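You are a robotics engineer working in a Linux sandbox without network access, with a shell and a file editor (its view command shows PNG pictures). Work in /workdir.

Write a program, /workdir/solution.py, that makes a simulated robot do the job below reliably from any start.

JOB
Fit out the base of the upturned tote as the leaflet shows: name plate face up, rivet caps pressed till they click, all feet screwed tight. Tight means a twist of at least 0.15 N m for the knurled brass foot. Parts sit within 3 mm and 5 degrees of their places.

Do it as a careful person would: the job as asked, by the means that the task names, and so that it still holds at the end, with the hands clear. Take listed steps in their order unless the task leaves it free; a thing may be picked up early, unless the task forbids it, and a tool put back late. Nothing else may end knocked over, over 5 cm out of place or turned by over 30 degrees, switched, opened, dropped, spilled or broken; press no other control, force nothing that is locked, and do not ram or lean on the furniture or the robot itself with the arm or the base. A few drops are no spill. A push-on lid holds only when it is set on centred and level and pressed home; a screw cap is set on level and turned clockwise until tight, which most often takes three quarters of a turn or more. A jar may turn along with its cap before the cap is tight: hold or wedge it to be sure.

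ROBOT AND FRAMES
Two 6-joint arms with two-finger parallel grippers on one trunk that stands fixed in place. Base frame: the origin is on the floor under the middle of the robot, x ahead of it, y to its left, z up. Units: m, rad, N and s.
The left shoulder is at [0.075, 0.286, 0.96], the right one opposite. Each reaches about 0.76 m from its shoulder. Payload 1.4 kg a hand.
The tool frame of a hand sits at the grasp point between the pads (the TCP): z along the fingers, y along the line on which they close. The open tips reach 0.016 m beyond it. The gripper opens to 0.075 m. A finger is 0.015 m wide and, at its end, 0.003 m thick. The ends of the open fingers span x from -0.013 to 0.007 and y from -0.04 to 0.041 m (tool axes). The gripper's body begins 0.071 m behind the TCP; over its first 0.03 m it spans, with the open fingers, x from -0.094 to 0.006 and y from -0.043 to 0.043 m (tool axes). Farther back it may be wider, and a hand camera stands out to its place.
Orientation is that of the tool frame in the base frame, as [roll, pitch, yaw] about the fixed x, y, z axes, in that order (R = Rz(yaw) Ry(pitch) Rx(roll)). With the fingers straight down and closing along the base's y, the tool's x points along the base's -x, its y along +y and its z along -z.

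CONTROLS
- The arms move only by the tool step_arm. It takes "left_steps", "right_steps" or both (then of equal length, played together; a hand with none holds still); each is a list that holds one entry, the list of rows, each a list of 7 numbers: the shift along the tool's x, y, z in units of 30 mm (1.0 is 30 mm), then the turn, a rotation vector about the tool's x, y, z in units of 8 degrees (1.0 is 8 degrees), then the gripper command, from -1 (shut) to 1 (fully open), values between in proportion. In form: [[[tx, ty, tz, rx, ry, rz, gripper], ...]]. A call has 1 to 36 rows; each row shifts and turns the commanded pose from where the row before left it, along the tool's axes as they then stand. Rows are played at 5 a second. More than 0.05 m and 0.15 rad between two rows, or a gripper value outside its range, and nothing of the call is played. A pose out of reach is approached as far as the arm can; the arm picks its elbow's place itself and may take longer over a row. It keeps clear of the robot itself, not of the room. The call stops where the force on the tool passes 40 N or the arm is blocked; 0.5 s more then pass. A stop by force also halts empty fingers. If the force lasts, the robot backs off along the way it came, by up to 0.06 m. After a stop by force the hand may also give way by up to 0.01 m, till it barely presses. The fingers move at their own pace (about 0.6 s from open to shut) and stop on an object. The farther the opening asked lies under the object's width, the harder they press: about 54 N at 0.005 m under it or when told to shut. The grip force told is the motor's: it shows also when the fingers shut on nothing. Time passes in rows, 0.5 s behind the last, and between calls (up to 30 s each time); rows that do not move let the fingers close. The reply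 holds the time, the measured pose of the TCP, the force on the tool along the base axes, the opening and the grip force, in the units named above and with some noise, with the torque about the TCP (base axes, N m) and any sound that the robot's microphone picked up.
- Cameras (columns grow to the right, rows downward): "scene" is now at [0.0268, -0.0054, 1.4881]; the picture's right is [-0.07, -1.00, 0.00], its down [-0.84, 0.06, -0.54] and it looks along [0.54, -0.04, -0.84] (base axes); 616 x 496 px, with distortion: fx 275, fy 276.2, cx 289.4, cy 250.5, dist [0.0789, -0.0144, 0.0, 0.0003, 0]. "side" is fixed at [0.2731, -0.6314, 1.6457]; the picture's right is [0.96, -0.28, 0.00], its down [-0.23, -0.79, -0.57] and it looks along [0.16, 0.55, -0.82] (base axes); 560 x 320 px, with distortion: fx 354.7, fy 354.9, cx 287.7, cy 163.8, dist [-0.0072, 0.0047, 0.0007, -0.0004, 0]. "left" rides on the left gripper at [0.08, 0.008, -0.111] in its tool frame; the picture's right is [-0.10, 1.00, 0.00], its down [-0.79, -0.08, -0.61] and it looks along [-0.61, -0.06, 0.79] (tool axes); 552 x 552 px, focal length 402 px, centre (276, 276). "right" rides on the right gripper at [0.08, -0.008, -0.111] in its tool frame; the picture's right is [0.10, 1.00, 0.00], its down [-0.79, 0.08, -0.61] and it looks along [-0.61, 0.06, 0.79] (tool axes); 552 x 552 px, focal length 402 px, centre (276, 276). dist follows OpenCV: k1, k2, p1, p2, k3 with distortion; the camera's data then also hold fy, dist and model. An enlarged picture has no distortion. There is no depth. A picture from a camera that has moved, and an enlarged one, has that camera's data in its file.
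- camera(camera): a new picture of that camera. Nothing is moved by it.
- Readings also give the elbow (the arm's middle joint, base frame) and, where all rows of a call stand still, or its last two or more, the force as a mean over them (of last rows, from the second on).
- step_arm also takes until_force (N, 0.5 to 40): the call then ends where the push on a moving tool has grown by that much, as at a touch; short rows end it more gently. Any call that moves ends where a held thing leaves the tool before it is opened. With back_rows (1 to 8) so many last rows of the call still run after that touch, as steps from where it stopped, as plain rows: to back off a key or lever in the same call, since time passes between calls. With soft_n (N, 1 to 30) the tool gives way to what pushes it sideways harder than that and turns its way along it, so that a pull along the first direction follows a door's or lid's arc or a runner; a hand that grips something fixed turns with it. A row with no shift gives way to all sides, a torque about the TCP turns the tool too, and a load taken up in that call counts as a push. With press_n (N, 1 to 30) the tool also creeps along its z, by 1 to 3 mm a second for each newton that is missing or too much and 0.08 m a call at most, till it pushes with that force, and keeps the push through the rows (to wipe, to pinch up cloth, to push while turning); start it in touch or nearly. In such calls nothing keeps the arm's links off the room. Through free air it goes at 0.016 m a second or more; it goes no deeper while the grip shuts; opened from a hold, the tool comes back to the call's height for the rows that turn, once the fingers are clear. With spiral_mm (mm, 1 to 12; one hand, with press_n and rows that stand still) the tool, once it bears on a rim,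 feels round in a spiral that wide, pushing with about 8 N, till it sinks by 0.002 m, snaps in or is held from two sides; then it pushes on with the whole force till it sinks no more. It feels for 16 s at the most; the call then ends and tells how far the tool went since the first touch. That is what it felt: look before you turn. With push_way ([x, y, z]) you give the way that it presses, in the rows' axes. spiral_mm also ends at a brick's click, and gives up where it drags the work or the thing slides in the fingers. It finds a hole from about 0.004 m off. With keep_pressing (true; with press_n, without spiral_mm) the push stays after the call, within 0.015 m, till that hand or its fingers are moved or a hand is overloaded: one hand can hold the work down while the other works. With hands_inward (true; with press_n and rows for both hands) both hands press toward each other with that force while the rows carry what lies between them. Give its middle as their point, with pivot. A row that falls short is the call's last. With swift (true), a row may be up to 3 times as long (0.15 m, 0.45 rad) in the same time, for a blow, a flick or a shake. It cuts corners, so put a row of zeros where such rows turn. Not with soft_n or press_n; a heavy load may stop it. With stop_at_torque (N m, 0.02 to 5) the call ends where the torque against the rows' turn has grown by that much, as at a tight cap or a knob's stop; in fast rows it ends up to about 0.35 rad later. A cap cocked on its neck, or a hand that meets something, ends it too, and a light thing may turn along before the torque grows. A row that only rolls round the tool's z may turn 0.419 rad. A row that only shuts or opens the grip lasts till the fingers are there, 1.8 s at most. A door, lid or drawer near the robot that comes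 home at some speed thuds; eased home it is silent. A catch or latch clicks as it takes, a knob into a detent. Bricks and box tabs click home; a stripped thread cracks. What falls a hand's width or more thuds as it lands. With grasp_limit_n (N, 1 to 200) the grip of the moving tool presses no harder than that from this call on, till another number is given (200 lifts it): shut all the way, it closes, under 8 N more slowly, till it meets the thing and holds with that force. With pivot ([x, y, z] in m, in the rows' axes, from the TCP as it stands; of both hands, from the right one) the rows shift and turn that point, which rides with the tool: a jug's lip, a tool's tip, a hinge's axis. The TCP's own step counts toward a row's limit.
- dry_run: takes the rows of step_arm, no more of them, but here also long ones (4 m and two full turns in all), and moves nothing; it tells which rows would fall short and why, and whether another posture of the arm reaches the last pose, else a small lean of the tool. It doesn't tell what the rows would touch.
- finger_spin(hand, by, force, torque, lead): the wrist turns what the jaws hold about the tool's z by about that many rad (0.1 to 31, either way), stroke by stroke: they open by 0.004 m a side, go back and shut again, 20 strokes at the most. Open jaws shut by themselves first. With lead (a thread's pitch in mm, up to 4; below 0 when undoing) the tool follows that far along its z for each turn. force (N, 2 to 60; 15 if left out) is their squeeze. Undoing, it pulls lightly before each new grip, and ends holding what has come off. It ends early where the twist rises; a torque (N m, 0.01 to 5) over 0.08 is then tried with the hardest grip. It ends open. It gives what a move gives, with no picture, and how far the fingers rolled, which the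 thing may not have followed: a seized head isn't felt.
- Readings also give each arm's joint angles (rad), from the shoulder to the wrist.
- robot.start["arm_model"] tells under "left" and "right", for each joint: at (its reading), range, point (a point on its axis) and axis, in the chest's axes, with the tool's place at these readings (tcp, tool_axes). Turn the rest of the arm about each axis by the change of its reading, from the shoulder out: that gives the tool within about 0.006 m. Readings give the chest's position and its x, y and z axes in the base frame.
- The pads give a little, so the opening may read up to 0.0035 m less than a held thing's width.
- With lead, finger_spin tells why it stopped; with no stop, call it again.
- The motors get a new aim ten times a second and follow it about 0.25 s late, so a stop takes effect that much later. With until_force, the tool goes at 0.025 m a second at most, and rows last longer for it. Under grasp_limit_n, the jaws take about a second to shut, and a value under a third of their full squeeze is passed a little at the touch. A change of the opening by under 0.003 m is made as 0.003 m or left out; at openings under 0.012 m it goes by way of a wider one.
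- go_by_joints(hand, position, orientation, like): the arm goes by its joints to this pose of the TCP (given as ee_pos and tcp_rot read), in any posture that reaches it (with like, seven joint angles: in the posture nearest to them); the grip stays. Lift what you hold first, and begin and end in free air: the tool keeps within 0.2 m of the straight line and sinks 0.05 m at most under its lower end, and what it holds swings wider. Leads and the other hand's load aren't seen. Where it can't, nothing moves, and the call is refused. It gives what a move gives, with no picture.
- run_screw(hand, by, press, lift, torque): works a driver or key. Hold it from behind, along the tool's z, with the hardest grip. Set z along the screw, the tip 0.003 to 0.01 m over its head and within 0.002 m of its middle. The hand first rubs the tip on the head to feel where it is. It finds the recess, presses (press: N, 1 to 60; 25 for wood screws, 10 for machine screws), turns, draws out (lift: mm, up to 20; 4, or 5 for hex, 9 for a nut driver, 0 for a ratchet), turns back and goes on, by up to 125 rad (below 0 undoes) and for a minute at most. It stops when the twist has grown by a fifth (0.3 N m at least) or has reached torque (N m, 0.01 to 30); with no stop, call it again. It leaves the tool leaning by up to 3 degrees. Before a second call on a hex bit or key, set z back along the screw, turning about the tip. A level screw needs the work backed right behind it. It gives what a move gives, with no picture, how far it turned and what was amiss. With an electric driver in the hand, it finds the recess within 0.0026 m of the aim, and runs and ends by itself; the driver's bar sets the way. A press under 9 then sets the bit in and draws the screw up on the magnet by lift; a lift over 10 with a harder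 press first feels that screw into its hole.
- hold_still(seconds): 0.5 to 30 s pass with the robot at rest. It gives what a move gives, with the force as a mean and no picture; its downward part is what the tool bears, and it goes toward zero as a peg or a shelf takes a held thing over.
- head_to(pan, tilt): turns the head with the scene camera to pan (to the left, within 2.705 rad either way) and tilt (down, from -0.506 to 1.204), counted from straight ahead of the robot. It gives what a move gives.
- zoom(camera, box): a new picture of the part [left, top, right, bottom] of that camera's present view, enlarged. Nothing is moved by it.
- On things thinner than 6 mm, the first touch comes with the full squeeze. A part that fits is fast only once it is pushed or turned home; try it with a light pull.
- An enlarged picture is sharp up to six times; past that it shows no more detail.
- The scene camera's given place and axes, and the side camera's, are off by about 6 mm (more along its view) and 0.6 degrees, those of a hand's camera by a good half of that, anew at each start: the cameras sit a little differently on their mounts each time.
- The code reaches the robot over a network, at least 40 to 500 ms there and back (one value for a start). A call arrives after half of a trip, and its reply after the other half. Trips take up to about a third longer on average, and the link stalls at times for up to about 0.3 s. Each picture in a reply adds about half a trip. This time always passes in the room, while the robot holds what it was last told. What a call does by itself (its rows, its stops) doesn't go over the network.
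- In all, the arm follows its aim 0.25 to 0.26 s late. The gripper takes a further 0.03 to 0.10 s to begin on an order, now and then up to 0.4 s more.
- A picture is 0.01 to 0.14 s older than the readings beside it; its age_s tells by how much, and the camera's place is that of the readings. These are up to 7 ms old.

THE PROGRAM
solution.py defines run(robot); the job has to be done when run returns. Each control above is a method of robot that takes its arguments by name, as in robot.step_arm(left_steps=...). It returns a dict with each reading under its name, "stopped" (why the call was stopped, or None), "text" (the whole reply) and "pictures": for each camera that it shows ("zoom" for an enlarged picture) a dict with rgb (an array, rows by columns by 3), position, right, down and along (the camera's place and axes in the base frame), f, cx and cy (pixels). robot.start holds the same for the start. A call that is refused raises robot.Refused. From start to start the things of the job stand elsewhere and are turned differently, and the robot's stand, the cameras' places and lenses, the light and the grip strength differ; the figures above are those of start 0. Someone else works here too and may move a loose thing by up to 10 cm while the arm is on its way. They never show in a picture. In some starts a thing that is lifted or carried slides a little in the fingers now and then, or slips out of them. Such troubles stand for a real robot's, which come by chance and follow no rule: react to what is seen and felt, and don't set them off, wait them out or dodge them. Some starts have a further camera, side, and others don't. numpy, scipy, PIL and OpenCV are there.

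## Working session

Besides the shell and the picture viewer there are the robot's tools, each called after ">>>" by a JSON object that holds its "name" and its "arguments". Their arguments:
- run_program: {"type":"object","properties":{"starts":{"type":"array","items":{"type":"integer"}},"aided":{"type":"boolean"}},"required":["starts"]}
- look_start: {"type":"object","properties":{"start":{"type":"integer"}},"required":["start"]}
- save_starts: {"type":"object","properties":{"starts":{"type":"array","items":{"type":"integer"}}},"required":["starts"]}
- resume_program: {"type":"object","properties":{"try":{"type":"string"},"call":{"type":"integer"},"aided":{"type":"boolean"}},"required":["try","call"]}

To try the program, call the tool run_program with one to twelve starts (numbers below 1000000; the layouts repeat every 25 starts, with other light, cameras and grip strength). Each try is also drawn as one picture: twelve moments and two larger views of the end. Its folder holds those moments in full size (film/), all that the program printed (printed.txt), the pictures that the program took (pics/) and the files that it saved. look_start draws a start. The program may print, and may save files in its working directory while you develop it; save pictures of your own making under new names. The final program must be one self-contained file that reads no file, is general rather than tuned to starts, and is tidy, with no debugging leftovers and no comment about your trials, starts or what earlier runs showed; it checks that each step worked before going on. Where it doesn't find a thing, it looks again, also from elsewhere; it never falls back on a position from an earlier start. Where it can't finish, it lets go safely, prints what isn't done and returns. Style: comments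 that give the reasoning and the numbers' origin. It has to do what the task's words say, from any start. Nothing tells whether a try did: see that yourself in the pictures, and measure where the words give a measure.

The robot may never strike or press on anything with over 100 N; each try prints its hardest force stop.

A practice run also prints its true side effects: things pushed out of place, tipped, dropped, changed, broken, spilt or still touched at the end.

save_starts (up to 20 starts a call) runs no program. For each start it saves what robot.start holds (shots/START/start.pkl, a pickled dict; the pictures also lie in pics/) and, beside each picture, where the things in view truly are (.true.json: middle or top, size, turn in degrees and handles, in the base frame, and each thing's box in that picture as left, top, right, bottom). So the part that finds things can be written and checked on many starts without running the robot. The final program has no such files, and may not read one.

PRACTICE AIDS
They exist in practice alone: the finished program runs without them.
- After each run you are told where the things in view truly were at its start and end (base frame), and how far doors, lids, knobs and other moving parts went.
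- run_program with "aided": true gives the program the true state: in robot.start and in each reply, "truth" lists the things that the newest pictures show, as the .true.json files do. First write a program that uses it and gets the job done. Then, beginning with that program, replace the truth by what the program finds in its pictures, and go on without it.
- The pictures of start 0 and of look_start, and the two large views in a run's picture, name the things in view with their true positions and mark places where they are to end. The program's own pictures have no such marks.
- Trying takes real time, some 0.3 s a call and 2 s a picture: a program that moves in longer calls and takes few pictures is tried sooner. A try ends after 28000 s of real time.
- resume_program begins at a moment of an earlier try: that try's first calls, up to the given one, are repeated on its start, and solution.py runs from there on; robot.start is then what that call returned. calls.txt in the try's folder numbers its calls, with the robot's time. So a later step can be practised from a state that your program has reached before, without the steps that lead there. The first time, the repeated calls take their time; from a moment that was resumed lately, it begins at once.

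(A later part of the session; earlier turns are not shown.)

```bash
cd /workdir && ls -la . src dev tools tmp | head -150 && wc -l src/*.py dev/*.py
```

```text
.:
total 136
drwxr-xr-x 11 agent agent  4096 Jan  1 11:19 .
drwxr-xr-x 22 root  root   4096 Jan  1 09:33 ..
drwxr-xr-x  2 agent agent  4096 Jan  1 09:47 __pycache__
drwxr-xr-x  2 agent agent  4096 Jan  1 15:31 dev
-rw-r--r--  1 agent agent  5578 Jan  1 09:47 lib.py
drwxr-xr-x  2 agent agent  4096 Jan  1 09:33 pics
drwxr-xr-x 36 agent agent  4096 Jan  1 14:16 runs
drwxr-xr-x 14 agent agent  4096 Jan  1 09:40 shots
-rw-r--r--  1 agent agent 83729 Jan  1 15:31 solution.py
drwxr-xr-x  2 agent agent  4096 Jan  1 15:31 src
drwxr-xr-x  3 agent agent  4096 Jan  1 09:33 start0
drwxr-xr-x  2 agent agent  4096 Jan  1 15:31 tmp
drwxr-xr-x  2 agent agent  4096 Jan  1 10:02 tools

dev:
total 68
drwxr-xr-x  2 agent agent 4096 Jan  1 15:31 .
drwxr-xr-x 11 agent agent 4096 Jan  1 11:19 ..
-rw-r--r--  1 agent agent 7069 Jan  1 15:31 common.py
-rw-r--r--  1 agent agent 1153 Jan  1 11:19 db.py
-rw-r--r--  1 agent agent 1551 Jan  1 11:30 t1.py
-rw-r--r--  1 agent agent 1309 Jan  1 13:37 t10.py
-rw-r--r--  1 agent agent 2185 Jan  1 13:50 t11.py
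-rw-r--r--  1 agent agent 1266 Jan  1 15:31 t12.py
-rw-r--r--  1 agent agent 1825 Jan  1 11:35 t2.py
-rw-r--r--  1 agent agent 1133 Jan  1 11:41 t3.py
-rw-r--r--  1 agent agent 2297 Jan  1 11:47 t4.py
-rw-r--r--  1 agent agent 1543 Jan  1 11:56 t5.py
-rw-r--r--  1 agent agent 1453 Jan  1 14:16 t6.py
-rw-r--r--  1 agent agent  815 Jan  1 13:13 t7.py
-rw-r--r--  1 agent agent  658 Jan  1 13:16 t8.py
-rw-r--r--  1 agent agent  903 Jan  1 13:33 t9.py

src:
total 108
drwxr-xr-x  2 agent agent  4096 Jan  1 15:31 .
drwxr-xr-x 11 agent agent  4096 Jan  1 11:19 ..
-rw-r--r--  1 agent agent  1378 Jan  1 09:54 a_geom.py
-rw-r--r--  1 agent agent  1605 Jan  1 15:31 b_dims.py
-rw-r--r--  1 agent agent 12887 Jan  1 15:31 c_view.py
-rw-r--r--  1 agent agent 10892 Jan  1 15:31 d_arm.py
-rw-r--r--  1 agent agent  2982 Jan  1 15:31 e_rig.py
-rw-r--r--  1 agent agent  5468 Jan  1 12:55 f_move.py
-rw-r--r--  1 agent agent  9970 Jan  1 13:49 g_parts.py
-rw-r--r--  1 agent agent  8599 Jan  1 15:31 h_bench.py
-rw-r--r--  1 agent agent  8811 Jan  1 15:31 i_hands.py
-rw-r--r--  1 agent agent  7068 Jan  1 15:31 i_survey.py
-rw-r--r--  1 agent agent  5732 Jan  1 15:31 j_work.py

tmp:
total 253100
drwxr-xr-x  2 agent agent     4096 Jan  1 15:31 .
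drwxr-xr-x 11 agent agent     4096 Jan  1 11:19 ..
-rw-r--r--  1 agent agent 85295313 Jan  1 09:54 006_start10.pkl
-rw-r--r--  1 agent agent 81613662 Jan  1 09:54 006_start6.pkl
-rw-r--r--  1 agent agent 83455788 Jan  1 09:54 006_start7.pkl
-rw-r--r--  1 agent agent  2053400 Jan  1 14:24 a.png
-rw-r--r--  1 agent agent  3137427 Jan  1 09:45 b.png
-rw-r--r--  1 agent agent     2840 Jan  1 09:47 ba.py
-rw-r--r--  1 agent agent  3015355 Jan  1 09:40 c.png
-rw-r--r--  1 agent agent     2808 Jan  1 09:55 cal.py
-rw-r--r--  1 agent agent     2111 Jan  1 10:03 cal2.py
-rw-r--r--  1 agent agent      692 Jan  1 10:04 cal3.py
-rw-r--r--  1 agent agent   130632 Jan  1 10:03 cal_10.pkl
-rw-r--r--  1 agent agent   130074 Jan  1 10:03 cal_6.pkl
-rw-r--r--  1 agent agent   130353 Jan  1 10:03 cal_7.pkl
-rw-r--r--  1 agent agent     1504 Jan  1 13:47 chk.py
-rw-r--r--  1 agent agent     1359 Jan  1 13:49 chk2.py
-rw-r--r--  1 agent agent     1024 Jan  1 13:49 chk3.py
-rw-r--r--  1 agent agent      938 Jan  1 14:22 chk4.py
-rw-r--r--  1 agent agent     1229 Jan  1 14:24 chk5.py
-rw-r--r--  1 agent agent      624 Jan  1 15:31 chk6.py
-rw-r--r--  1 agent agent     1169 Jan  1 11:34 col.py
-rw-r--r--  1 agent agent    75392 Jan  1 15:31 core.py
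-rw-r--r--  1 agent agent     1424 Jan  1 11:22 db1.py
-rw-r--r--  1 agent agent      517 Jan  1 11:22 db2.py
-rw-r--r--  1 agent agent     1516 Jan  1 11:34 fit1.py
-rw-r--r--  1 agent agent     2191 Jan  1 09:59 hand.py
-rw-r--r--  1 agent agent     1019 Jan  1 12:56 offl.py
-rw-r--r--  1 agent agent      599 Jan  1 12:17 q.py
-rw-r--r--  1 agent agent      931 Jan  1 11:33 qz.py
-rw-r--r--  1 agent agent     2996 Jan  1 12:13 shape.py
-rw-r--r--  1 agent agent      618 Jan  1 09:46 st1.py
-rw-r--r--  1 agent agent     2011 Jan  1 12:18 study.py
-rw-r--r--  1 agent agent     1096 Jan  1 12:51 study2.py
-rw-r--r--  1 agent agent      766 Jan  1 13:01 study3.py
-rw-r--r--  1 agent agent     4713 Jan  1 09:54 vis0.py
-rw-r--r--  1 agent agent      659 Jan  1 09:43 ws.py
-rw-r--r--  1 agent agent      855 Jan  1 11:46 ws2.py

tools:
total 20
drwxr-xr-x  2 agent agent 4096 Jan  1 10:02 .
drwxr-xr-x 11 agent agent 4096 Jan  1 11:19 ..
-rw-r--r--  1 agent agent  262 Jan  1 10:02 build.py
-rw-r--r--  1 agent agent  861 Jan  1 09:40 mont.py
-rw-r--r--  1 agent agent  788 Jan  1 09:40 tab.py
    77 src/a_geom.py
    24 src/b_dims.py
   212 src/c_view.py
   217 src/d_arm.py
    59 src/e_rig.py
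   108 src/f_move.py
   174 src/g_parts.py
   171 src/h_bench.py
   163 src/i_hands.py
   117 src/i_survey.py
   114 src/j_work.py
    95 dev/common.py
    23 dev/db.py
    26 dev/t1.py
    19 dev/t10.py
    32 dev/t11.py
    22 dev/t12.py
    25 dev/t2.py
    19 dev/t3.py
    29 dev/t4.py
    24 dev/t5.py
    20 dev/t6.py
    14 dev/t7.py
    10 dev/t8.py
    10 dev/t9.py
  1804 total
```

```bash
cd /workdir && cat src/a_geom.py src/b_dims.py src/c_view.py
```

```text
import functools
import itertools

import cv2
import numpy as np
from scipy.optimize import least_squares
from scipy.spatial.transform import Rotation

HANDS = ("left", "right")
UP = np.array([0.0, 0.0, 1.0])
rad = np.radians


def vec(*values):
    return np.array(values, float)


def norm(v):
    return float(np.linalg.norm(v))


def unit(v):
    return np.asarray(v, float) / np.linalg.norm(v)


def rot(rotvec):
    return cv2.Rodrigues(np.asarray(rotvec, float))[0]


def rot_z(angle):
    return rot([0.0, 0.0, angle])


def rotvec(R):
    return Rotation.from_matrix(R).as_rotvec()


def frame(R=None, p=(0.0, 0.0, 0.0)):
    T = np.eye(4)
    if R is not None:
        T[:3, :3] = R
    T[:3, 3] = p
    return T


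def flat(x, y, z, yaw):
    """A level frame."""
    return frame(rot_z(yaw), (x, y, z))


def inv(T):
    return frame(T[:3, :3].T, -T[:3, :3].T @ T[:3, 3])


def apply(T, points):
    return np.asarray(points, float) @ T[:3, :3].T + T[:3, 3]


def nudge(x):
    """The small motion of a 6-vector: shift, then rotation vector."""
    return frame(rot(x[3:6]), x[:3])


def unnudge(T):
    return np.r_[T[:3, 3], rotvec(T[:3, :3])]


def shifted(T, by):
    return frame(T[:3, :3], T[:3, 3] + by)


def heading(T):
    return float(np.arctan2(T[1, 0], T[0, 0]))


def wrap(angle, period=2 * np.pi):
    return (angle + period / 2) % period - period / 2


# ---------------------------------------------------------------------------------------------------------------
# Sizes of the bench, the kit and the hand (m), measured in enlarged pictures. Where things stand is always looked up.
# ---------------------------------------------------------------------------------------------------------------
TABLE_Z = 0.740
BOARD_Z = 0.749
REST_Z = 0.757                      # top of the slats on which the plate and the runners wait
TOTE_Z = 0.8745                     # leather face of the tote; the tote's frame lies in its middle, x along its length
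BOARD_HALF = vec(0.370, 0.150)
MAT_HALF = vec(0.367, 0.147)        # the blue mat on the board
TOTE_HALF = vec(0.120, 0.060)
PLINTH_HALF = vec(0.135, 0.078)     # the wooden plate under the tote
STITCH_HALF = vec(0.1142, 0.0545)   # the white seam round the leather face
STUDS = [vec(x, y, 0.0) for x in (0.086, -0.086) for y in (0.037, -0.037)]
POSTS = [vec(x, 0.0, 0.0) for x in (0.031, -0.031)]
# In the board's frame (x along it to the robot's right): the four slats, and the room behind it that the leaflet takes.
FIXTURES = ([(0.245 + x, 0.075, (0.006, 0.022), REST_Z) for x in (-0.02, 0.02)]
            + [(-0.255 + x, 0.045, (0.006, 0.068), REST_Z) for x in (-0.055, 0.055)] + [(0, 0.45, (0.6, 0.2), 1.03)])

JAW_OPEN = 0.075
TIP_Z = 0.016                       # the fingers end this far beyond the TCP
TIP_CORNER = vec(0.007, 0.0016, 0.0135)  # corner of a fingertip nearest to the camera; y counts from the pad's face
DOWN = np.diag([-1.0, 1.0, -1.0])   # fingers down, camera on the robot's side


# ---------------------------------------------------------------------------------------------------------------
# Pictures
# ---------------------------------------------------------------------------------------------------------------
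class View:
    """One picture, its camera, and colour maps that shadows hardly change.

    blue   = log(B/R): about -0.8 on leather, -0.5 on wood, 0 on grey things, +0.25 on the mat.
    yellow = log(G/R) - 0.42 blue: near 0 on all of those and 0.1 to 0.25 on brass.
    """

    def __init__(self, picture):
        self.rgb = np.asarray(picture["rgb"])
        axes = np.array([picture["right"], picture["down"], picture["along"]], float).T
        self.told = frame(Rotation.from_matrix(axes).as_matrix(), picture["position"])
        self.T = self.told              # replaced by the calibrated pose where there is one
        self.f = float(picture["f"])
        self.focal = vec(self.f, picture.get("fy", self.f))
        self.centre = vec(picture["cx"], picture["cy"]) - 0.5
        self.dist = np.array(picture.get("dist", np.zeros(5)), float)
        smooth = np.log(cv2.GaussianBlur(self.rgb.astype(np.float32) + 4, (0, 0), 0.7))
        self.light = smooth.mean(2)
        self.blue = smooth[..., 2] - smooth[..., 0]
        self.yellow = smooth[..., 1] - smooth[..., 0] - 0.42 * self.blue
        self.hidden = np.zeros(self.light.shape, np.uint8)

    def balance(self, cast):
        """Takes out the camera's colour cast."""
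        self.blue, self.yellow = self.blue - np.float32(cast[0]), self.yellow - np.float32(cast[1])

    def pixels(self, X):
        """Pixels of points in the camera's frame."""
        n = X[..., :2] / np.maximum(X[..., 2:], 1e-3)
        if self.dist.any():
            k1, k2, _, _, k3 = self.dist
            r2 = np.minimum((n ** 2).sum(-1, keepdims=True), 3.0)
            n = n * (1 + r2 * (k1 + r2 * (k2 + r2 * k3)))
        return n * self.focal + self.centre

    def project(self, points):
        return self.pixels(apply(inv(self.T), points))

    def rays(self, uv):
        """Directions through pixels, in the camera's frame, scaled to z = 1."""
        n = (np.asarray(uv, float) - self.centre) / self.focal
        if self.dist.any():
            n = cv2.undistortPoints(n.reshape(-1, 1, 2), np.eye(3), self.dist).reshape(n.shape)
        return np.concatenate([n, np.ones_like(n[..., :1])], -1)

    def on_level(self, uv, z):
        """Where the rays through pixels meet the height z."""
        d = self.rays(uv) @ self.T[:3, :3].T
        return self.T[:3, 3] + d * (z - self.T[2, 3]) / np.minimum(d[..., 2:], -1e-3)

    def sample(self, image, uv):
        """Values of a map at a grid of pixels; NaN outside the picture."""
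        uv = uv.astype(np.float32)
        return cv2.remap(image, uv[..., 0], uv[..., 1], cv2.INTER_LINEAR,
                         borderMode=cv2.BORDER_CONSTANT, borderValue=(np.nan,) * 4)


class Rectangle:
    """A level rectangle of known size and height whose sides can be followed in a picture."""

    def __init__(self, half, z, pitch, response):
        self.z, self.pitch, self.response = z, pitch, response
        # Middle, direction, outward normal and half length of each side.
        self.sides = ([(vec(0, s * half[1], 0), vec(1, 0, 0), vec(0, s, 0), half[0]) for s in (1, -1)]
                      + [(vec(s * half[0], 0, 0), vec(0, 1, 0), vec(s, 0, 0), half[1]) for s in (1, -1)])
        self.points = np.array([(side, *(middle + t * along)) for side, (middle, along, _, length) in enumerate(self.sides)
                                for t in np.arange(-length, length, 6 * pitch)])

    def marks(self, view, C, reach, slant):
        """Points on the sides as rows (side, x/z, y/z). C is the rectangle's supposed pose in the camera. The strip
        round each side is laid flat and searched for the best straight line within reach (m) and slant (rad)."""
        marks = []
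        step = self.pitch * (0.2 if reach < 0.006 else 0.5)
        for side, (middle, along, out, half) in enumerate(self.sides):
            t = np.arange(-half + 0.004, half - 0.004, self.pitch)
            width = reach + half * slant + 6 * self.pitch
            d = np.arange(-width, width, step)
            X = apply(C, middle + t[:, None, None] * along + d[None, :, None] * out)
            uv = np.where(X[..., 2:] > 0.03, view.pixels(X), -9)
            shown = view.sample(1 - view.hidden.astype(np.float32), uv) > 0.99
            maps = [cv2.blur(np.nan_to_num(view.sample(image, uv)), (1, 5)) for image in (view.blue, view.yellow, view.light)]
            margin = round(4 * self.pitch / step)
            shown = cv2.erode(shown.astype(np.uint8), np.ones((5, 2 * margin + 1)), borderValue=0) > 0
            response = np.where(shown, self.response(*maps, lambda image, by: np.roll(image, -round(by / step), 1)), 0)
            best = (1.2, None, None)    # about ten rows of a clear line
            for s in np.arange(-slant, slant + 1e-9, step / half):
                shear = np.float32([[1, s * self.pitch / step, s * t[0] / step], [0, 1, 0]])
                score = cv2.warpAffine(np.minimum(response, 0.25).astype(np.float32), shear, response.shape[::-1],
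                                       flags=cv2.INTER_LINEAR | cv2.WARP_INVERSE_MAP).sum(0) * (np.abs(d) <= reach)
                if score.max() > best[0]:
                    best = (score.max(), s, d[score.argmax()])
            if best[1] is None:
                continue
            near = np.abs(d[None] - best[2] - best[1] * t[:, None]) < 2 * self.pitch
            weight = response ** 2 * near * (shown | ~near).all(1, keepdims=True)
            for i in range(0, len(t), 6):
                w = weight[i:i + 6]
                if (w.max(1) > 0.04 ** 2).sum() >= 4:
                    X = apply(C, middle + (along * (w.sum(1) @ t[i:i + 6]) + out * (w.sum(0) @ d)) / w.sum())
                    marks.append((side, X[0] / X[2], X[1] / X[2]))
        return np.array(marks).reshape(-1, 3)

    def errors(self, marks, C, f):
        """Pixel distances of the marks from the sides, if the rectangle lies at C."""
        lines = np.array([np.cross(apply(C, middle), C[:3, :3] @ along) for middle, along, _, _ in self.sides])
        lines = (lines / np.linalg.norm(lines[:, :2], axis=1)[:, None])[marks[:, 0].astype(int)]
        return ((lines[:, :2] * marks[:, 1:]).sum(1) + lines[:, 2]) * f

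    def information(self, marks, C, f):
        """The information matrix of the pose C, for a small motion in the camera's axes. A mark is good to 0.2 px, but
        a whole view to no better than 0.3 mm and 0.1 degrees, which is what the calibration leaves unexplained."""
        errors = self.errors(marks, C, f)
        J = np.array([self.errors(marks, nudge(d * 1e-6) @ C, f) - errors for d in np.eye(6)]).T / 1e-6 / 0.2
        return np.linalg.inv(np.linalg.inv(J.T @ J + np.eye(6)) + np.diag(np.r_[[0.0003] * 3, rad([0.1] * 3)] ** 2))

    def fit(self, view, C, reach=0.008):
        """The pose in the camera, its information matrix and the number of sides seen; or None."""
        doubt = np.r_[[reach / 2] * 3, [reach * 2] * 3]
        x = np.zeros(6)
        for window in [reach] * (reach > 0.012) + [min(reach, 0.008), 0.002]:
            marks = self.marks(view, nudge(x) @ C, window, window / self.sides[0][3] * 0.8)
            if len(marks) < 8:
                return None
            x = least_squares(lambda x: np.r_[self.errors(marks, nudge(x) @ C, view.f) / 0.2, x / doubt], x,
                              x_scale=doubt, loss="soft_l1", f_scale=2, max_nfev=30).x
        C = nudge(x) @ C
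        marks = marks[np.abs(self.errors(marks, C, view.f)) < 0.6]
        seen = np.bincount(marks[:, 0].astype(int), minlength=4) >= 4
        marks = marks[seen[marks[:, 0].astype(int)]]
        return (C, self.information(marks, C, view.f), int(seen.sum())) if seen.any() else None


def seam_response(blue, yellow, light, beyond):
    """A pale ridge with the same leather on both flanks."""
    flanks = np.array([beyond(blue, by) for by in (0.0024, -0.0024, 0.0036, -0.0036)])
    leather = (flanks.max(0) < -0.35) & (np.ptp(flanks, axis=0) < 0.17) & (np.abs(yellow) < 0.13)
    return np.maximum(blue - flanks.max(0) - 0.03, 0) * leather


def mat_response(blue, yellow, light, beyond):
    """A step from the blue mat to wood, which is lighter than the runners and less yellow than brass."""
    inner, outer = ([beyond(image, by) for image in (blue, yellow, light)] for by in (-0.005, 0.005))
    mat_to_wood = (inner[0] > -0.1) & (inner[0] - outer[0] > 0.3) & (outer[2] > inner[2] - 0.1) & (outer[1] - inner[1] < 0.09)
    return np.maximum(beyond(blue, -0.001) - beyond(blue, 0.001) - 0.03, 0) * mat_to_wood


SEAM = Rectangle(STITCH_HALF, TOTE_Z, 0.001, seam_response)
MAT = Rectangle(MAT_HALF, BOARD_Z, 0.002, mat_response)


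def aim_at_mat(view, C):
    """The turn of the camera, within 8 degrees, that best lays the mat's sides (at C) on steps from blue to wood."""
    inner, outer = (apply(C, [p + by * MAT.sides[int(side)][2] for side, *p in MAT.points]) for by in (-0.012, 0.012))
    blue = cv2.GaussianBlur(np.clip(view.blue, -0.3, 0.1), (0, 0), view.f / 150) + np.where(view.hidden, np.nan, 0).astype(np.float32)
    turns = rad(np.array(list(itertools.product(np.arange(-8, 8.1, 0.7), np.arange(-8, 8.1, 0.7), np.arange(-7, 7.1, 1.4)))))
    R = Rotation.from_rotvec(turns).as_matrix().transpose(0, 2, 1)
    score = np.nansum(view.sample(blue, view.pixels(inner @ R)) - view.sample(blue, view.pixels(outer @ R)), 1)
    return frame(rot(turns[np.argmax(score - 60 * (turns ** 2).sum(1))]))


def fingertips(view, M, width):
    """Rays to the corners of both fingertips, or None unless both stand dark against plain wood or leather."""
    rays = []
    for side in (-1, 1):
        u, v = view.pixels(apply(M, TIP_CORNER * (1, side, 1) + (0, side * width / 2, 0))).round().astype(int)
        patch = view.rgb[v - 28:v + 36, u - 30:u + 30, 0].astype(np.float32)
        patch = cv2.resize(cv2.GaussianBlur(patch, (0, 0), 0.5), None, fx=8, fy=8, interpolation=cv2.INTER_CUBIC)
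        finger, ground = np.percentile(patch, (4, 60))
        dark = cv2.morphologyEx((patch < (finger + ground) / 2).astype(np.uint8), cv2.MORPH_OPEN, np.ones((9, 9)))
        _, labels = cv2.connectedComponents(dark)
        if ground < 1.7 * finger or not labels[-1].any():
            return None
        rows, columns = np.nonzero(labels == np.bincount(labels[-1][labels[-1] > 0]).argmax())
        top, middle = rows.min(), int(columns[rows < rows.min() + 16].mean())
        if top < 56 or not 56 < middle < patch.shape[1] - 56 or top > len(patch) - 56 or (rows < top + 24).sum() > 1400:
            return None
        beyond = patch[top - 56:top - 20, middle - 56:middle + 56]
        if beyond.min() < 0.75 * beyond.max() or view.blue[v - 28 + (top - 36) // 8, u - 30 + middle // 8] > -0.25:
            return None
        # The edge lies halfway between the brightness of the finger and that of the ground just beyond it.
        window = patch[top - 32:top + 48, middle - 48:middle + 48]
        rows, columns = np.nonzero(window < (np.median(beyond) + np.percentile(window, 5)) / 2)
        tip = vec(middle - 48 + columns[rows < rows.min() + 16].mean() + 0.5, top - 32 + rows.min()) / 8 - 0.5
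        rays.append(view.rays(tip + (u - 30, v - 28)))
    return np.array(rays)


def best_rectangles(view, image, z, half, pitch, count=1):
    """(contrast, pose) of the level rectangles at the height z that stand out most in a map against a rim round them."""
    middle, reach = vec(0.45, -0.07, z), 0.62
    grid = np.stack(np.meshgrid(*[np.arange(-reach, reach, pitch)] * 2, [0.0]), -1)[:, :, 0]
    level = np.nan_to_num(view.sample(image, view.project(middle + grid)))
    inner, outer = (tuple(int(n) for n in np.round((half + rim) / pitch) * 2 + 1) for rim in (0, 0.005 + 0.2 * half[1]))
    centre, best, yaws = (reach / pitch,) * 2, np.full(level.shape, -np.inf), np.zeros(level.shape)
    for yaw in np.arange(-180, 0, 2):
        turn = cv2.getRotationMatrix2D(centre, float(yaw), 1)
        within, around = (cv2.boxFilter(cv2.warpAffine(level, turn, level.shape), -1, size, normalize=False)
                          for size in (inner, outer))
        contrast = within / np.prod(inner) - (around - within) / (np.prod(outer) - np.prod(inner))
        contrast = cv2.warpAffine(contrast, turn, level.shape, flags=cv2.WARP_INVERSE_MAP)
        yaws, best = np.where(contrast > best, rad(yaw), yaws), np.maximum(contrast, best)
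    found = []
    for _ in range(count):
        at = np.unravel_index(best.argmax(), best.shape)
        found.append((best[at], flat(*(middle + grid[at]), yaws[at])))
        best[(np.abs(apply(inv(found[-1][1]), middle + grid)[..., :2]) < 1.6 * half).all(-1)] = -np.inf
    return found
```

```bash
cd /workdir && cat src/d_arm.py src/e_rig.py src/f_move.py
```

```text
# ---------------------------------------------------------------------------------------------------------------
# Arms: kinematics, and calibration against the bench
# ---------------------------------------------------------------------------------------------------------------
JOINTS = [0, 1, 3, 4, 5, 6]         # the third of the seven readings is a dummy


def adjoint(T):
    """Carries a small motion (shift, turn) from the frame of T into the frame that T is given in."""
    R, p = T[:3, :3], T[:3, 3]
    return np.block([[R, np.cross(p, R.T).T], [np.zeros((3, 3)), R]])


class Arm:
    """One arm. "Read" poses and angles are those of the motors; "true" ones have the calibrated error added.

    The error has 16 terms: six joint offsets, the sag per N m of the three pitch joints, the play of the first joint,
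    and six for how the camera sits on the hand.
    """
    PRIOR = np.r_[np.zeros(6), rad([0.03, 0.2, 0.3, -0.12]), np.zeros(6)]
    SPREAD = np.r_[rad([1.0, 1.0, 2.5, 2.5, 2.5, 3.0]), rad([0.08, 0.3, 0.4, 0.04]), 0.004, 0.004, 0.008, rad([0.3] * 3)]
    STIFFNESS = vec(80, 80, 75, 11, 10, 10)     # N m/rad, from the force readings against the lag of each joint

    def __init__(self, start, hand, view):
        model = start["arm_model"][hand]
        chest = frame(np.array(start["chest axes"], float).T, start["chest position"])
        self.hand = hand
        self.at = np.array(model["at"])[JOINTS]
        self.limits = np.array(model["range"])[JOINTS].T
        self.limits[0, 2] = 0.45        # the elbow is straight at 0.24, and near there it moves wildly for small steps
        self.points = apply(chest, np.array(model["point"])[JOINTS])
        self.axes = np.array([unit(chest[:3, :3] @ a) for a in np.array(model["axis"])[JOINTS]])
        self.tool_at = chest @ frame(Rotation.from_matrix(np.array(model["tool_axes"]).T).as_matrix(), model["tcp"])
        self.base = self.points[0]
        self.error = self.PRIOR.copy()
        self.way = 0.0                  # the way the first joint last turned, which takes up its play
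        self.q = None
        self.command = None             # joint angles asked of it while it bears on something
        self.note(start)
        self.jaw = min(self.width, JAW_OPEN) if start[hand + "_grasp_force"] < 5 else 0.0
        self.mount = inv(self.read) @ view.told
        self.lens = view.f, len(view.rgb)

    def note(self, reply):
        q = np.array(reply[self.hand + "_joint angles"])[JOINTS]
        if self.q is not None:
            self.way = float(np.clip(self.way + (q[0] - self.q[0]) / abs(self.PRIOR[9]), -1, 1))
        self.q = q
        self.read = frame(Rotation.from_euler("xyz", reply[self.hand + "_tcp_rot"]).as_matrix(), reply[self.hand + "_ee_pos"])
        self.width = reply[self.hand + "_width"]
        self.squeeze = reply[self.hand + "_grasp_force"]
        self.force = np.array(reply.get(self.hand + "_mean force", reply[self.hand + "_wrist_force"]), float)
        self.torque = np.array(reply[self.hand + "_torque"], float)

    def chain(self, q):
        """The tool's pose, and a point and the axis of each joint."""
        R, p = np.eye(3), np.zeros(3)
        points, axes = np.empty((6, 3)), np.empty((6, 3))
        for i in range(6):
            points[i], axes[i] = R @ self.points[i] + p, R @ self.axes[i]
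            R = R @ rot(self.axes[i] * (q[i] - self.at[i]))
            p = points[i] - R @ self.points[i]
        return frame(R, p) @ self.tool_at, points, axes

    def error_map(self, q, way):
        """The matrix that turns the first ten error terms into errors of the joint angles."""
        tool, points, axes = self.chain(q)
        masses = [(1.2, (points[1] + points[2]) / 2), (1.0, (points[2] + points[3]) / 2),
                  (1.5, apply(tool, (-0.044, 0, -0.14)))]      # rough; the sag terms take up the scale
        B = np.eye(6, 10)
        for j in (1, 2, 3):
            moment = sum(m * (c - points[j]) for m, c in masses[j - 1:]) * 9.81
            B[j, 5 + j] = moment[0] * axes[j, 1] - moment[1] * axes[j, 0]
        B[0, 9] = way
        return B

    def true_angles(self, q, way=0.0):
        return q + self.error_map(q, way) @ self.error[:10]

    def true_pose(self, q, way=0.0):
        return self.chain(self.true_angles(q, way))[0]

    @property
    def correction(self):
        """Takes read poses near the present one to true poses."""
        return self.true_pose(self.q, self.way) @ inv(self.chain(self.q)[0])

    @property
    def tool(self):
        return self.correction @ self.read

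    @property
    def camera_in_tool(self):
        return self.mount @ nudge(self.error[10:])

    def give(self, q, point, force, torque=(0, 0, 0)):
        """How far the command must lie beyond the joint angles q for the hand to exert a force at a point."""
        _, points, axes = self.chain(self.true_angles(q))
        return (np.cross(axes, point - points) @ force + axes @ torque) / self.STIFFNESS

    def solve(self, T, seed=None, margin=0.04):
        """Read joint angles that put the tool truly at T, or None if they lie within margin of a joint's end."""
        if seed is None:
            azimuth = np.arctan2(*(T[:3, 3] - 0.2 * T[:3, 2] - self.base)[1::-1])
            seed = vec(azimuth * self.axes[0, 2], 0.6, 1.4, 1.0, np.pi / 2, 0.0)
            tool, _, axes = self.chain(seed)
            own_x = tool[:3, :3].T @ T[:3, 0]
            seed[5] = np.clip(np.arctan2(own_x[1], own_x[0]) * (axes[5] @ tool[:3, 2]), -2, 2)
        q = np.array(seed, float)
        low, high = self.limits[0] + margin, self.limits[1] - margin
        last = np.inf
        for i in range(30):
            if i < 8:
                offset = self.true_angles(q) - q
            tool, points, axes = self.chain(q + offset)
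            miss = np.r_[T[:3, 3] - tool[:3, 3], 0.3 * cv2.Rodrigues(T[:3, :3] @ tool[:3, :3].T)[0].ravel()]
            if norm(miss) < 3e-5:
                return q
            if i > 4 and norm(miss) > 0.93 * last:
                return None
            last = norm(miss)
            J = np.vstack([np.cross(axes, tool[:3, 3] - points).T, 0.3 * axes.T])
            step = np.linalg.solve(J.T @ J + 1e-6 * np.eye(6), J.T @ miss)
            q = np.clip(q + step * min(1.0, 0.5 / np.abs(step).max()), low, high)
        return None


def stance_at(arm, q, way=0.0):
    """What the error of a hand's camera depends on."""
    return arm, arm.error_map(q, way), q


class Calibration:
    """Fits both arms' errors, the scene camera's error and the places of the mat and the tote to all views of them and
    of the fingertips. Both are level rectangles of known size, so a view of either gives the camera's pose against it.

    The unknowns, in order: 16 for each arm, 6 for the scene camera, and x, y and yaw for the mat and for the tote.
    """
    TARGETS = (MAT, SEAM)
    SPREAD = np.r_[Arm.SPREAD, Arm.SPREAD, 0.005, 0.005, 0.012, rad([0.5] * 3), [0.05, 0.05, 0.2] * 2]
    COLUMNS = {"left": slice(0, 16), "right": slice(16, 32)}

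    def __init__(self, arms):
        self.arms = arms
        self.scene = np.zeros(6)
        self.places = np.zeros((2, 3))
        self.covariance = np.diag(self.SPREAD ** 2)
        self.views = []
        self.tips = []

    def place(self, i):
        x, y, yaw = self.places[i]
        return flat(x, y, self.TARGETS[i].z, yaw)

    def camera(self, view):
        """The true pose of a picture's camera."""
        if view.stance is None:
            return view.told @ nudge(self.scene)
        arm, B, q = view.stance
        return arm.chain(q + B @ arm.error[:10])[0] @ inv(arm.chain(q)[0]) @ view.told @ nudge(arm.error[10:])

    @staticmethod
    def sensitivity(stance, camera):
        """How a hand's camera moves, in its own axes, with each of the arm's error terms."""
        arm, B, q = stance
        _, points, axes = arm.chain(q + B @ arm.error[:10])
        return np.c_[adjoint(inv(camera)) @ np.vstack([np.cross(points, axes).T, axes.T]) @ B, np.eye(6)]

    def measure(self, view, *reaches):
        """Finds the mat and the seam in a picture, each within its reach of where it should be (0: not at all)."""
        view.T, view.fits = self.camera(view), []
        for i, reach in enumerate(reaches):
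            C = inv(view.T) @ self.place(i)
            fit = reach and self.TARGETS[i].fit(view, aim_at_mat(view, C) @ C if reach > 0.02 else C, reach)
            if fit:
                view.fits.append((i, *fit))
        if view not in self.views:
            self.views.append(view)

    def update(self):
        """Three Gauss-Newton rounds. A view that fits badly counts for little."""
        prior = np.r_[Arm.PRIOR, Arm.PRIOR, np.zeros(6), self.places.ravel()]
        z = np.r_[self.arms["left"].error, self.arms["right"].error, self.scene, self.places.ravel()]
        for slack in (400, 100, 25):
            rows, misses = [], []
            for view in self.views:
                view.T = self.camera(view)
                for i, C, information, _ in view.fits:
                    x, y, _ = self.places[i]
                    J = np.zeros((6, len(z)))
                    J[:, 38 + 3 * i:41 + 3 * i] = adjoint(inv(view.T)) @ np.array(
                        [[1, 0, 0, 0, 0, 0], [0, 1, 0, 0, 0, 0], [y, -x, 0, 0, 0, 1]], float).T
                    if view.stance is None:
                        J[:, 32:38] = -np.eye(6)
                    else:
                        J[:, self.COLUMNS[view.stance[0].hand]] = -self.sensitivity(view.stance, view.T)
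                    weight = np.linalg.cholesky(information).T
                    rows.append(weight @ J)
                    misses.append(weight @ unnudge(inv(view.T) @ self.place(i) @ inv(C)))
            for arm, width, rays in self.tips:
                for side, ray in zip((-1, 1), rays):
                    X = apply(inv(arm.camera_in_tool), TIP_CORNER * (1, side, 1) + (0, side * width / 2, 0))
                    across = np.c_[np.eye(2), -ray[:2]] / 0.00015
                    J = np.zeros((2, len(z)))
                    J[:, self.COLUMNS[arm.hand]][:, 10:] = across @ np.c_[-np.eye(3), np.cross(X, np.eye(3)).T]
                    rows.append(J)
                    misses.append(across @ X)
            self.misfits = [norm(miss) for miss in misses]
            trust = [1 / np.sqrt(1 + misfit ** 2 / slack) for misfit in self.misfits]
            J = np.vstack([np.diag(1 / self.SPREAD)] + [t * row for t, row in zip(trust, rows)])
            miss = np.concatenate([(z - prior) / self.SPREAD] + [t * miss for t, miss in zip(trust, misses)])
            self.covariance = np.linalg.inv(J.T @ J)
            z = z - self.covariance @ J.T @ miss
            for hand, columns in self.COLUMNS.items():
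                self.arms[hand].error = z[columns]
            self.scene, self.places = z[32:38], z[38:].reshape(2, 3)


# ---------------------------------------------------------------------------------------------------------------
# The robot's controls
# ---------------------------------------------------------------------------------------------------------------
class Rig:
    """Thin layer over the robot: keeps the arms' readings, turns poses into rows, and gives calibrated views."""

    def __init__(self, robot):
        self.robot = robot
        pictures = {hand: robot.start["pictures"].get(hand) or robot.camera(camera=hand)["pictures"][hand] for hand in HANDS}
        self.arms = {hand: Arm(robot.start, hand, View(pictures[hand])) for hand in HANDS}
        self.calibration = Calibration(self.arms)
        self.casts = {}                 # each camera's colour cast, once it has seen the mat
        self.reply = robot.start
        self.snapped = False            # set by the sound of a cap going home

    def call(self, control, **arguments):
        self.reply = getattr(self.robot, control)(**arguments)
        sounds = "".join(self.reply["text"].lower().split("heard")[1:])
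        self.snapped = self.snapped or "snap" in sounds or "click" in sounds
        for arm in self.arms.values():
            if arm.hand + "_ee_pos" in self.reply:
                arm.note(self.reply)
        return self.reply

    def play(self, arm, path, jaws=None, **options):
        """Steps the commanded pose as the path steps from its first pose. Returns why it stopped, or None."""
        rows = []
        for i in range(1, len(path)):
            step = unnudge(inv(path[i - 1]) @ path[i])
            arm.jaw = arm.jaw if jaws is None else jaws[i - 1]
            rows.append([*map(float, step[:3] / 0.03), *map(float, step[3:] / rad(8)), 2 * float(arm.jaw) / JAW_OPEN - 1])
        for i in range(0, len(rows), 36):
            stopped = self.call("step_arm", **{arm.hand + "_steps": [rows[i:i + 36]]}, **options)["stopped"]
            if stopped:
                return stopped
        return None

    def look(self, camera, box=None):
        if box is None:
            view = View(self.robot.camera(camera=camera)["pictures"][camera])
        else:
            view = View(self.robot.zoom(camera=camera, box=[int(b) for b in box])["pictures"]["zoom"])
        view.balance(self.casts.get(camera, (0, 0)))
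        view.stance = None
        if camera in self.arms:
            arm = self.arms[camera]
            view.stance = stance_at(arm, arm.q, arm.way)
            view.hidden = finger_mask(view, inv(arm.camera_in_tool), arm.width)
        view.T = self.calibration.camera(view)
        return view


def line(A, B, step=0.03, turn=0.12):
    """Poses from A to B, both included, with the TCP on a straight line."""
    shift, spin = B[:3, 3] - A[:3, 3], rotvec(A[:3, :3].T @ B[:3, :3])
    n = max(1, int(np.ceil(max(norm(shift) / step, norm(spin) / turn) - 1e-9)))
    return [frame(A[:3, :3] @ rot(spin * i / n), A[:3, 3] + shift * i / n) for i in range(n + 1)]


# ---------------------------------------------------------------------------------------------------------------
# Free room, and moves through it
# ---------------------------------------------------------------------------------------------------------------
class Trouble(Exception):
    """A step did not come out as it should."""


def attitude(yaw, lean=0.0, tilt=0.0):
    """A hand that points down with its camera behind it as seen along yaw. Lean turns it about the closing line, so
    that the fingers point ahead and the camera sinks; tilt lifts one finger against the other."""
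    return rot_z(yaw) @ rot([tilt, 0, 0]) @ rot([0, -lean, 0]) @ DOWN


@functools.lru_cache(maxsize=None)
def hand_hull(width):
    """Balls (x, y, z, radius) on the outside of the hand, in the tool's frame."""
    balls = []
    for side in (-1, 1):
        for z in np.arange(TIP_Z, -0.05, -0.007):
            back = np.interp(z, (-0.047, -0.030, TIP_Z), (-0.085, -0.045, -0.006))
            thick = np.interp(z, (-0.040, TIP_Z), (0.035, 0.003))
            across = np.linspace(0, thick, 2 + int(thick / 0.015))
            balls += [(x, side * (width / 2 + y), z, 0) for x in (back, 0.007) for y in across]
            balls += [(x, side * (width / 2 + y), z, 0) for x in np.arange(-0.001, back, -0.014) for y in (0, thick)]
        rail = max(0.050, width / 2 + 0.035)
        balls += [(x, side * y, z, 0) for x, z in ((-0.094, -0.055), (-0.094, -0.085), (0.006, -0.055), (0.006, -0.085))
                  for y in np.linspace(0.006, rail, 5)]
        balls += [(x, side * rail, z, 0) for x in np.linspace(-0.077, -0.011, 5) for z in (-0.055, -0.085)]
    balls += [(-0.044, 0, z, 0.034) for z in (-0.10, -0.13)]
    balls += [(0.083, 0, -0.113, 0.023), (0.05, 0, -0.113, 0.010), (0.02, 0, -0.113, 0.010)]     # camera and its rod
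    return np.array(balls)


def arm_hull(arm, q, width, load=(), caution=0.0):
    """Balls round the hand, what it carries (balls in the tool's frame), the wrist and the forearm.

    The fingertips are placed by sight, so errors grow with the distance from them: the balls grow by caution times that.
    """
    tool, joints, _ = arm.chain(arm.true_angles(q))
    hand = np.vstack([hand_hull(round(width, 3)), *load])
    links = [joints[4], joints[5]] + [joints[3] + (joints[2] - joints[3]) * t for t in np.linspace(0, 1, 5)]
    from_tips = np.r_[np.minimum(TIP_Z - hand[:, 2], 0.12), [0.12] * len(links)]
    radii = np.r_[hand[:, 3], [0.048] * len(links)] + caution * from_tips
    return np.c_[np.vstack([apply(tool, hand[:, :3]), links]), radii]


def box(T, half, low, high):
    """An upright box round the level frame T, from the height low to high, as (frame's inverse, half sizes)."""
    return inv(flat(T[0, 3], T[1, 3], (low + high) / 2, heading(T))), vec(half[0], half[1], (high - low) / 2)


def gap(balls, boxes):
    """The least distance between balls and boxes; below zero where they overlap."""
    frames, halves = np.array([b[0] for b in boxes]), np.array([b[1] for b in boxes])
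    beyond = np.abs(balls[:, :3] @ frames[:, :3, :3].transpose(0, 2, 1) + frames[:, None, :3, 3]) - halves[:, None]
    distance = np.sqrt((np.maximum(beyond, 0) ** 2).sum(2)) + np.minimum(beyond.max(2), 0)
    return float((distance - balls[:, 3]).min())


# The robot's own deck, and side walls that keep the arms over the bench.
FENCE = [box(flat(-0.06, 0, 0, 0), (0.20, 0.45), 0.5, 0.91),
         box(flat(0.4, 0.76, 0, 0), (1.0, 0.2), 0.5, 1.6), box(flat(0.4, -0.92, 0, 0), (1.0, 0.2), 0.5, 1.6)]


def raised(arm, q, height):
    """Joint angles with the TCP straight over its place at q, the hand leaning outward as far as reach demands."""
    T = arm.true_pose(q)
    if T[2, 3] >= height:
        return q
    outward = np.cross(unit((T[:3, 3] - arm.base) * (1, 1, 0)), UP)
    for lean in rad(np.arange(0, 50, 6)):
        found = arm.solve(frame(rot(outward * lean) @ T[:3, :3], (T[0, 3], T[1, 3], height)), q)
        if found is not None:
            return found
    return None


def joint_path(stations):
    """Even joint steps through the stations, small enough for one row each."""
    path = [stations[0]]
    for a, b in zip(stations, stations[1:]):
        d = np.abs(b - a)
        n = int(np.ceil(max((d @ (0.6, 0.6, 0.45, 0.25, 0.2, 0.05)) / 0.045, (d[[0, 4, 5]].sum() + abs(sum((b - a)[1:4]))) / 0.13)))
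        path += [a + (b - a) * i / n for i in range(1, n + 1)]
    return path


def plan_route(arm, goal, boxes, width, load=()):
    """The lowest joint path to the goal that keeps 25 mm clear (near its ends: as clear as they are), or None."""
    ends = [(arm.true_pose(q)[:3, 3], gap(arm_hull(arm, q, width, load), boxes)) for q in (arm.q, goal)]

    def free(q):
        tcp = arm.true_pose(q)[:3, 3]
        wanted = min([0.025] + [room - 0.003 + 0.1 * norm(tcp - end) for end, room in ends])
        return gap(arm_hull(arm, q, width, load), boxes) >= wanted

    for height in (0.0, 0.80, 0.84, 0.92, 0.95, 0.98, 1.01, 1.05):
        over = [raised(arm, q, height) for q in (arm.q, goal)]
        if over[0] is None or over[1] is None:
            continue
        halfway = [raised(arm, q, (end[2] + height) / 2) for q, (end, _) in zip((arm.q, goal), ends)]
        stations = [q for q in (arm.q, halfway[0], over[0], over[1], halfway[1], goal) if q is not None]
        path = joint_path(stations)
        if all(free(q) for q in path[1:-1]):
            return path
    return None
```

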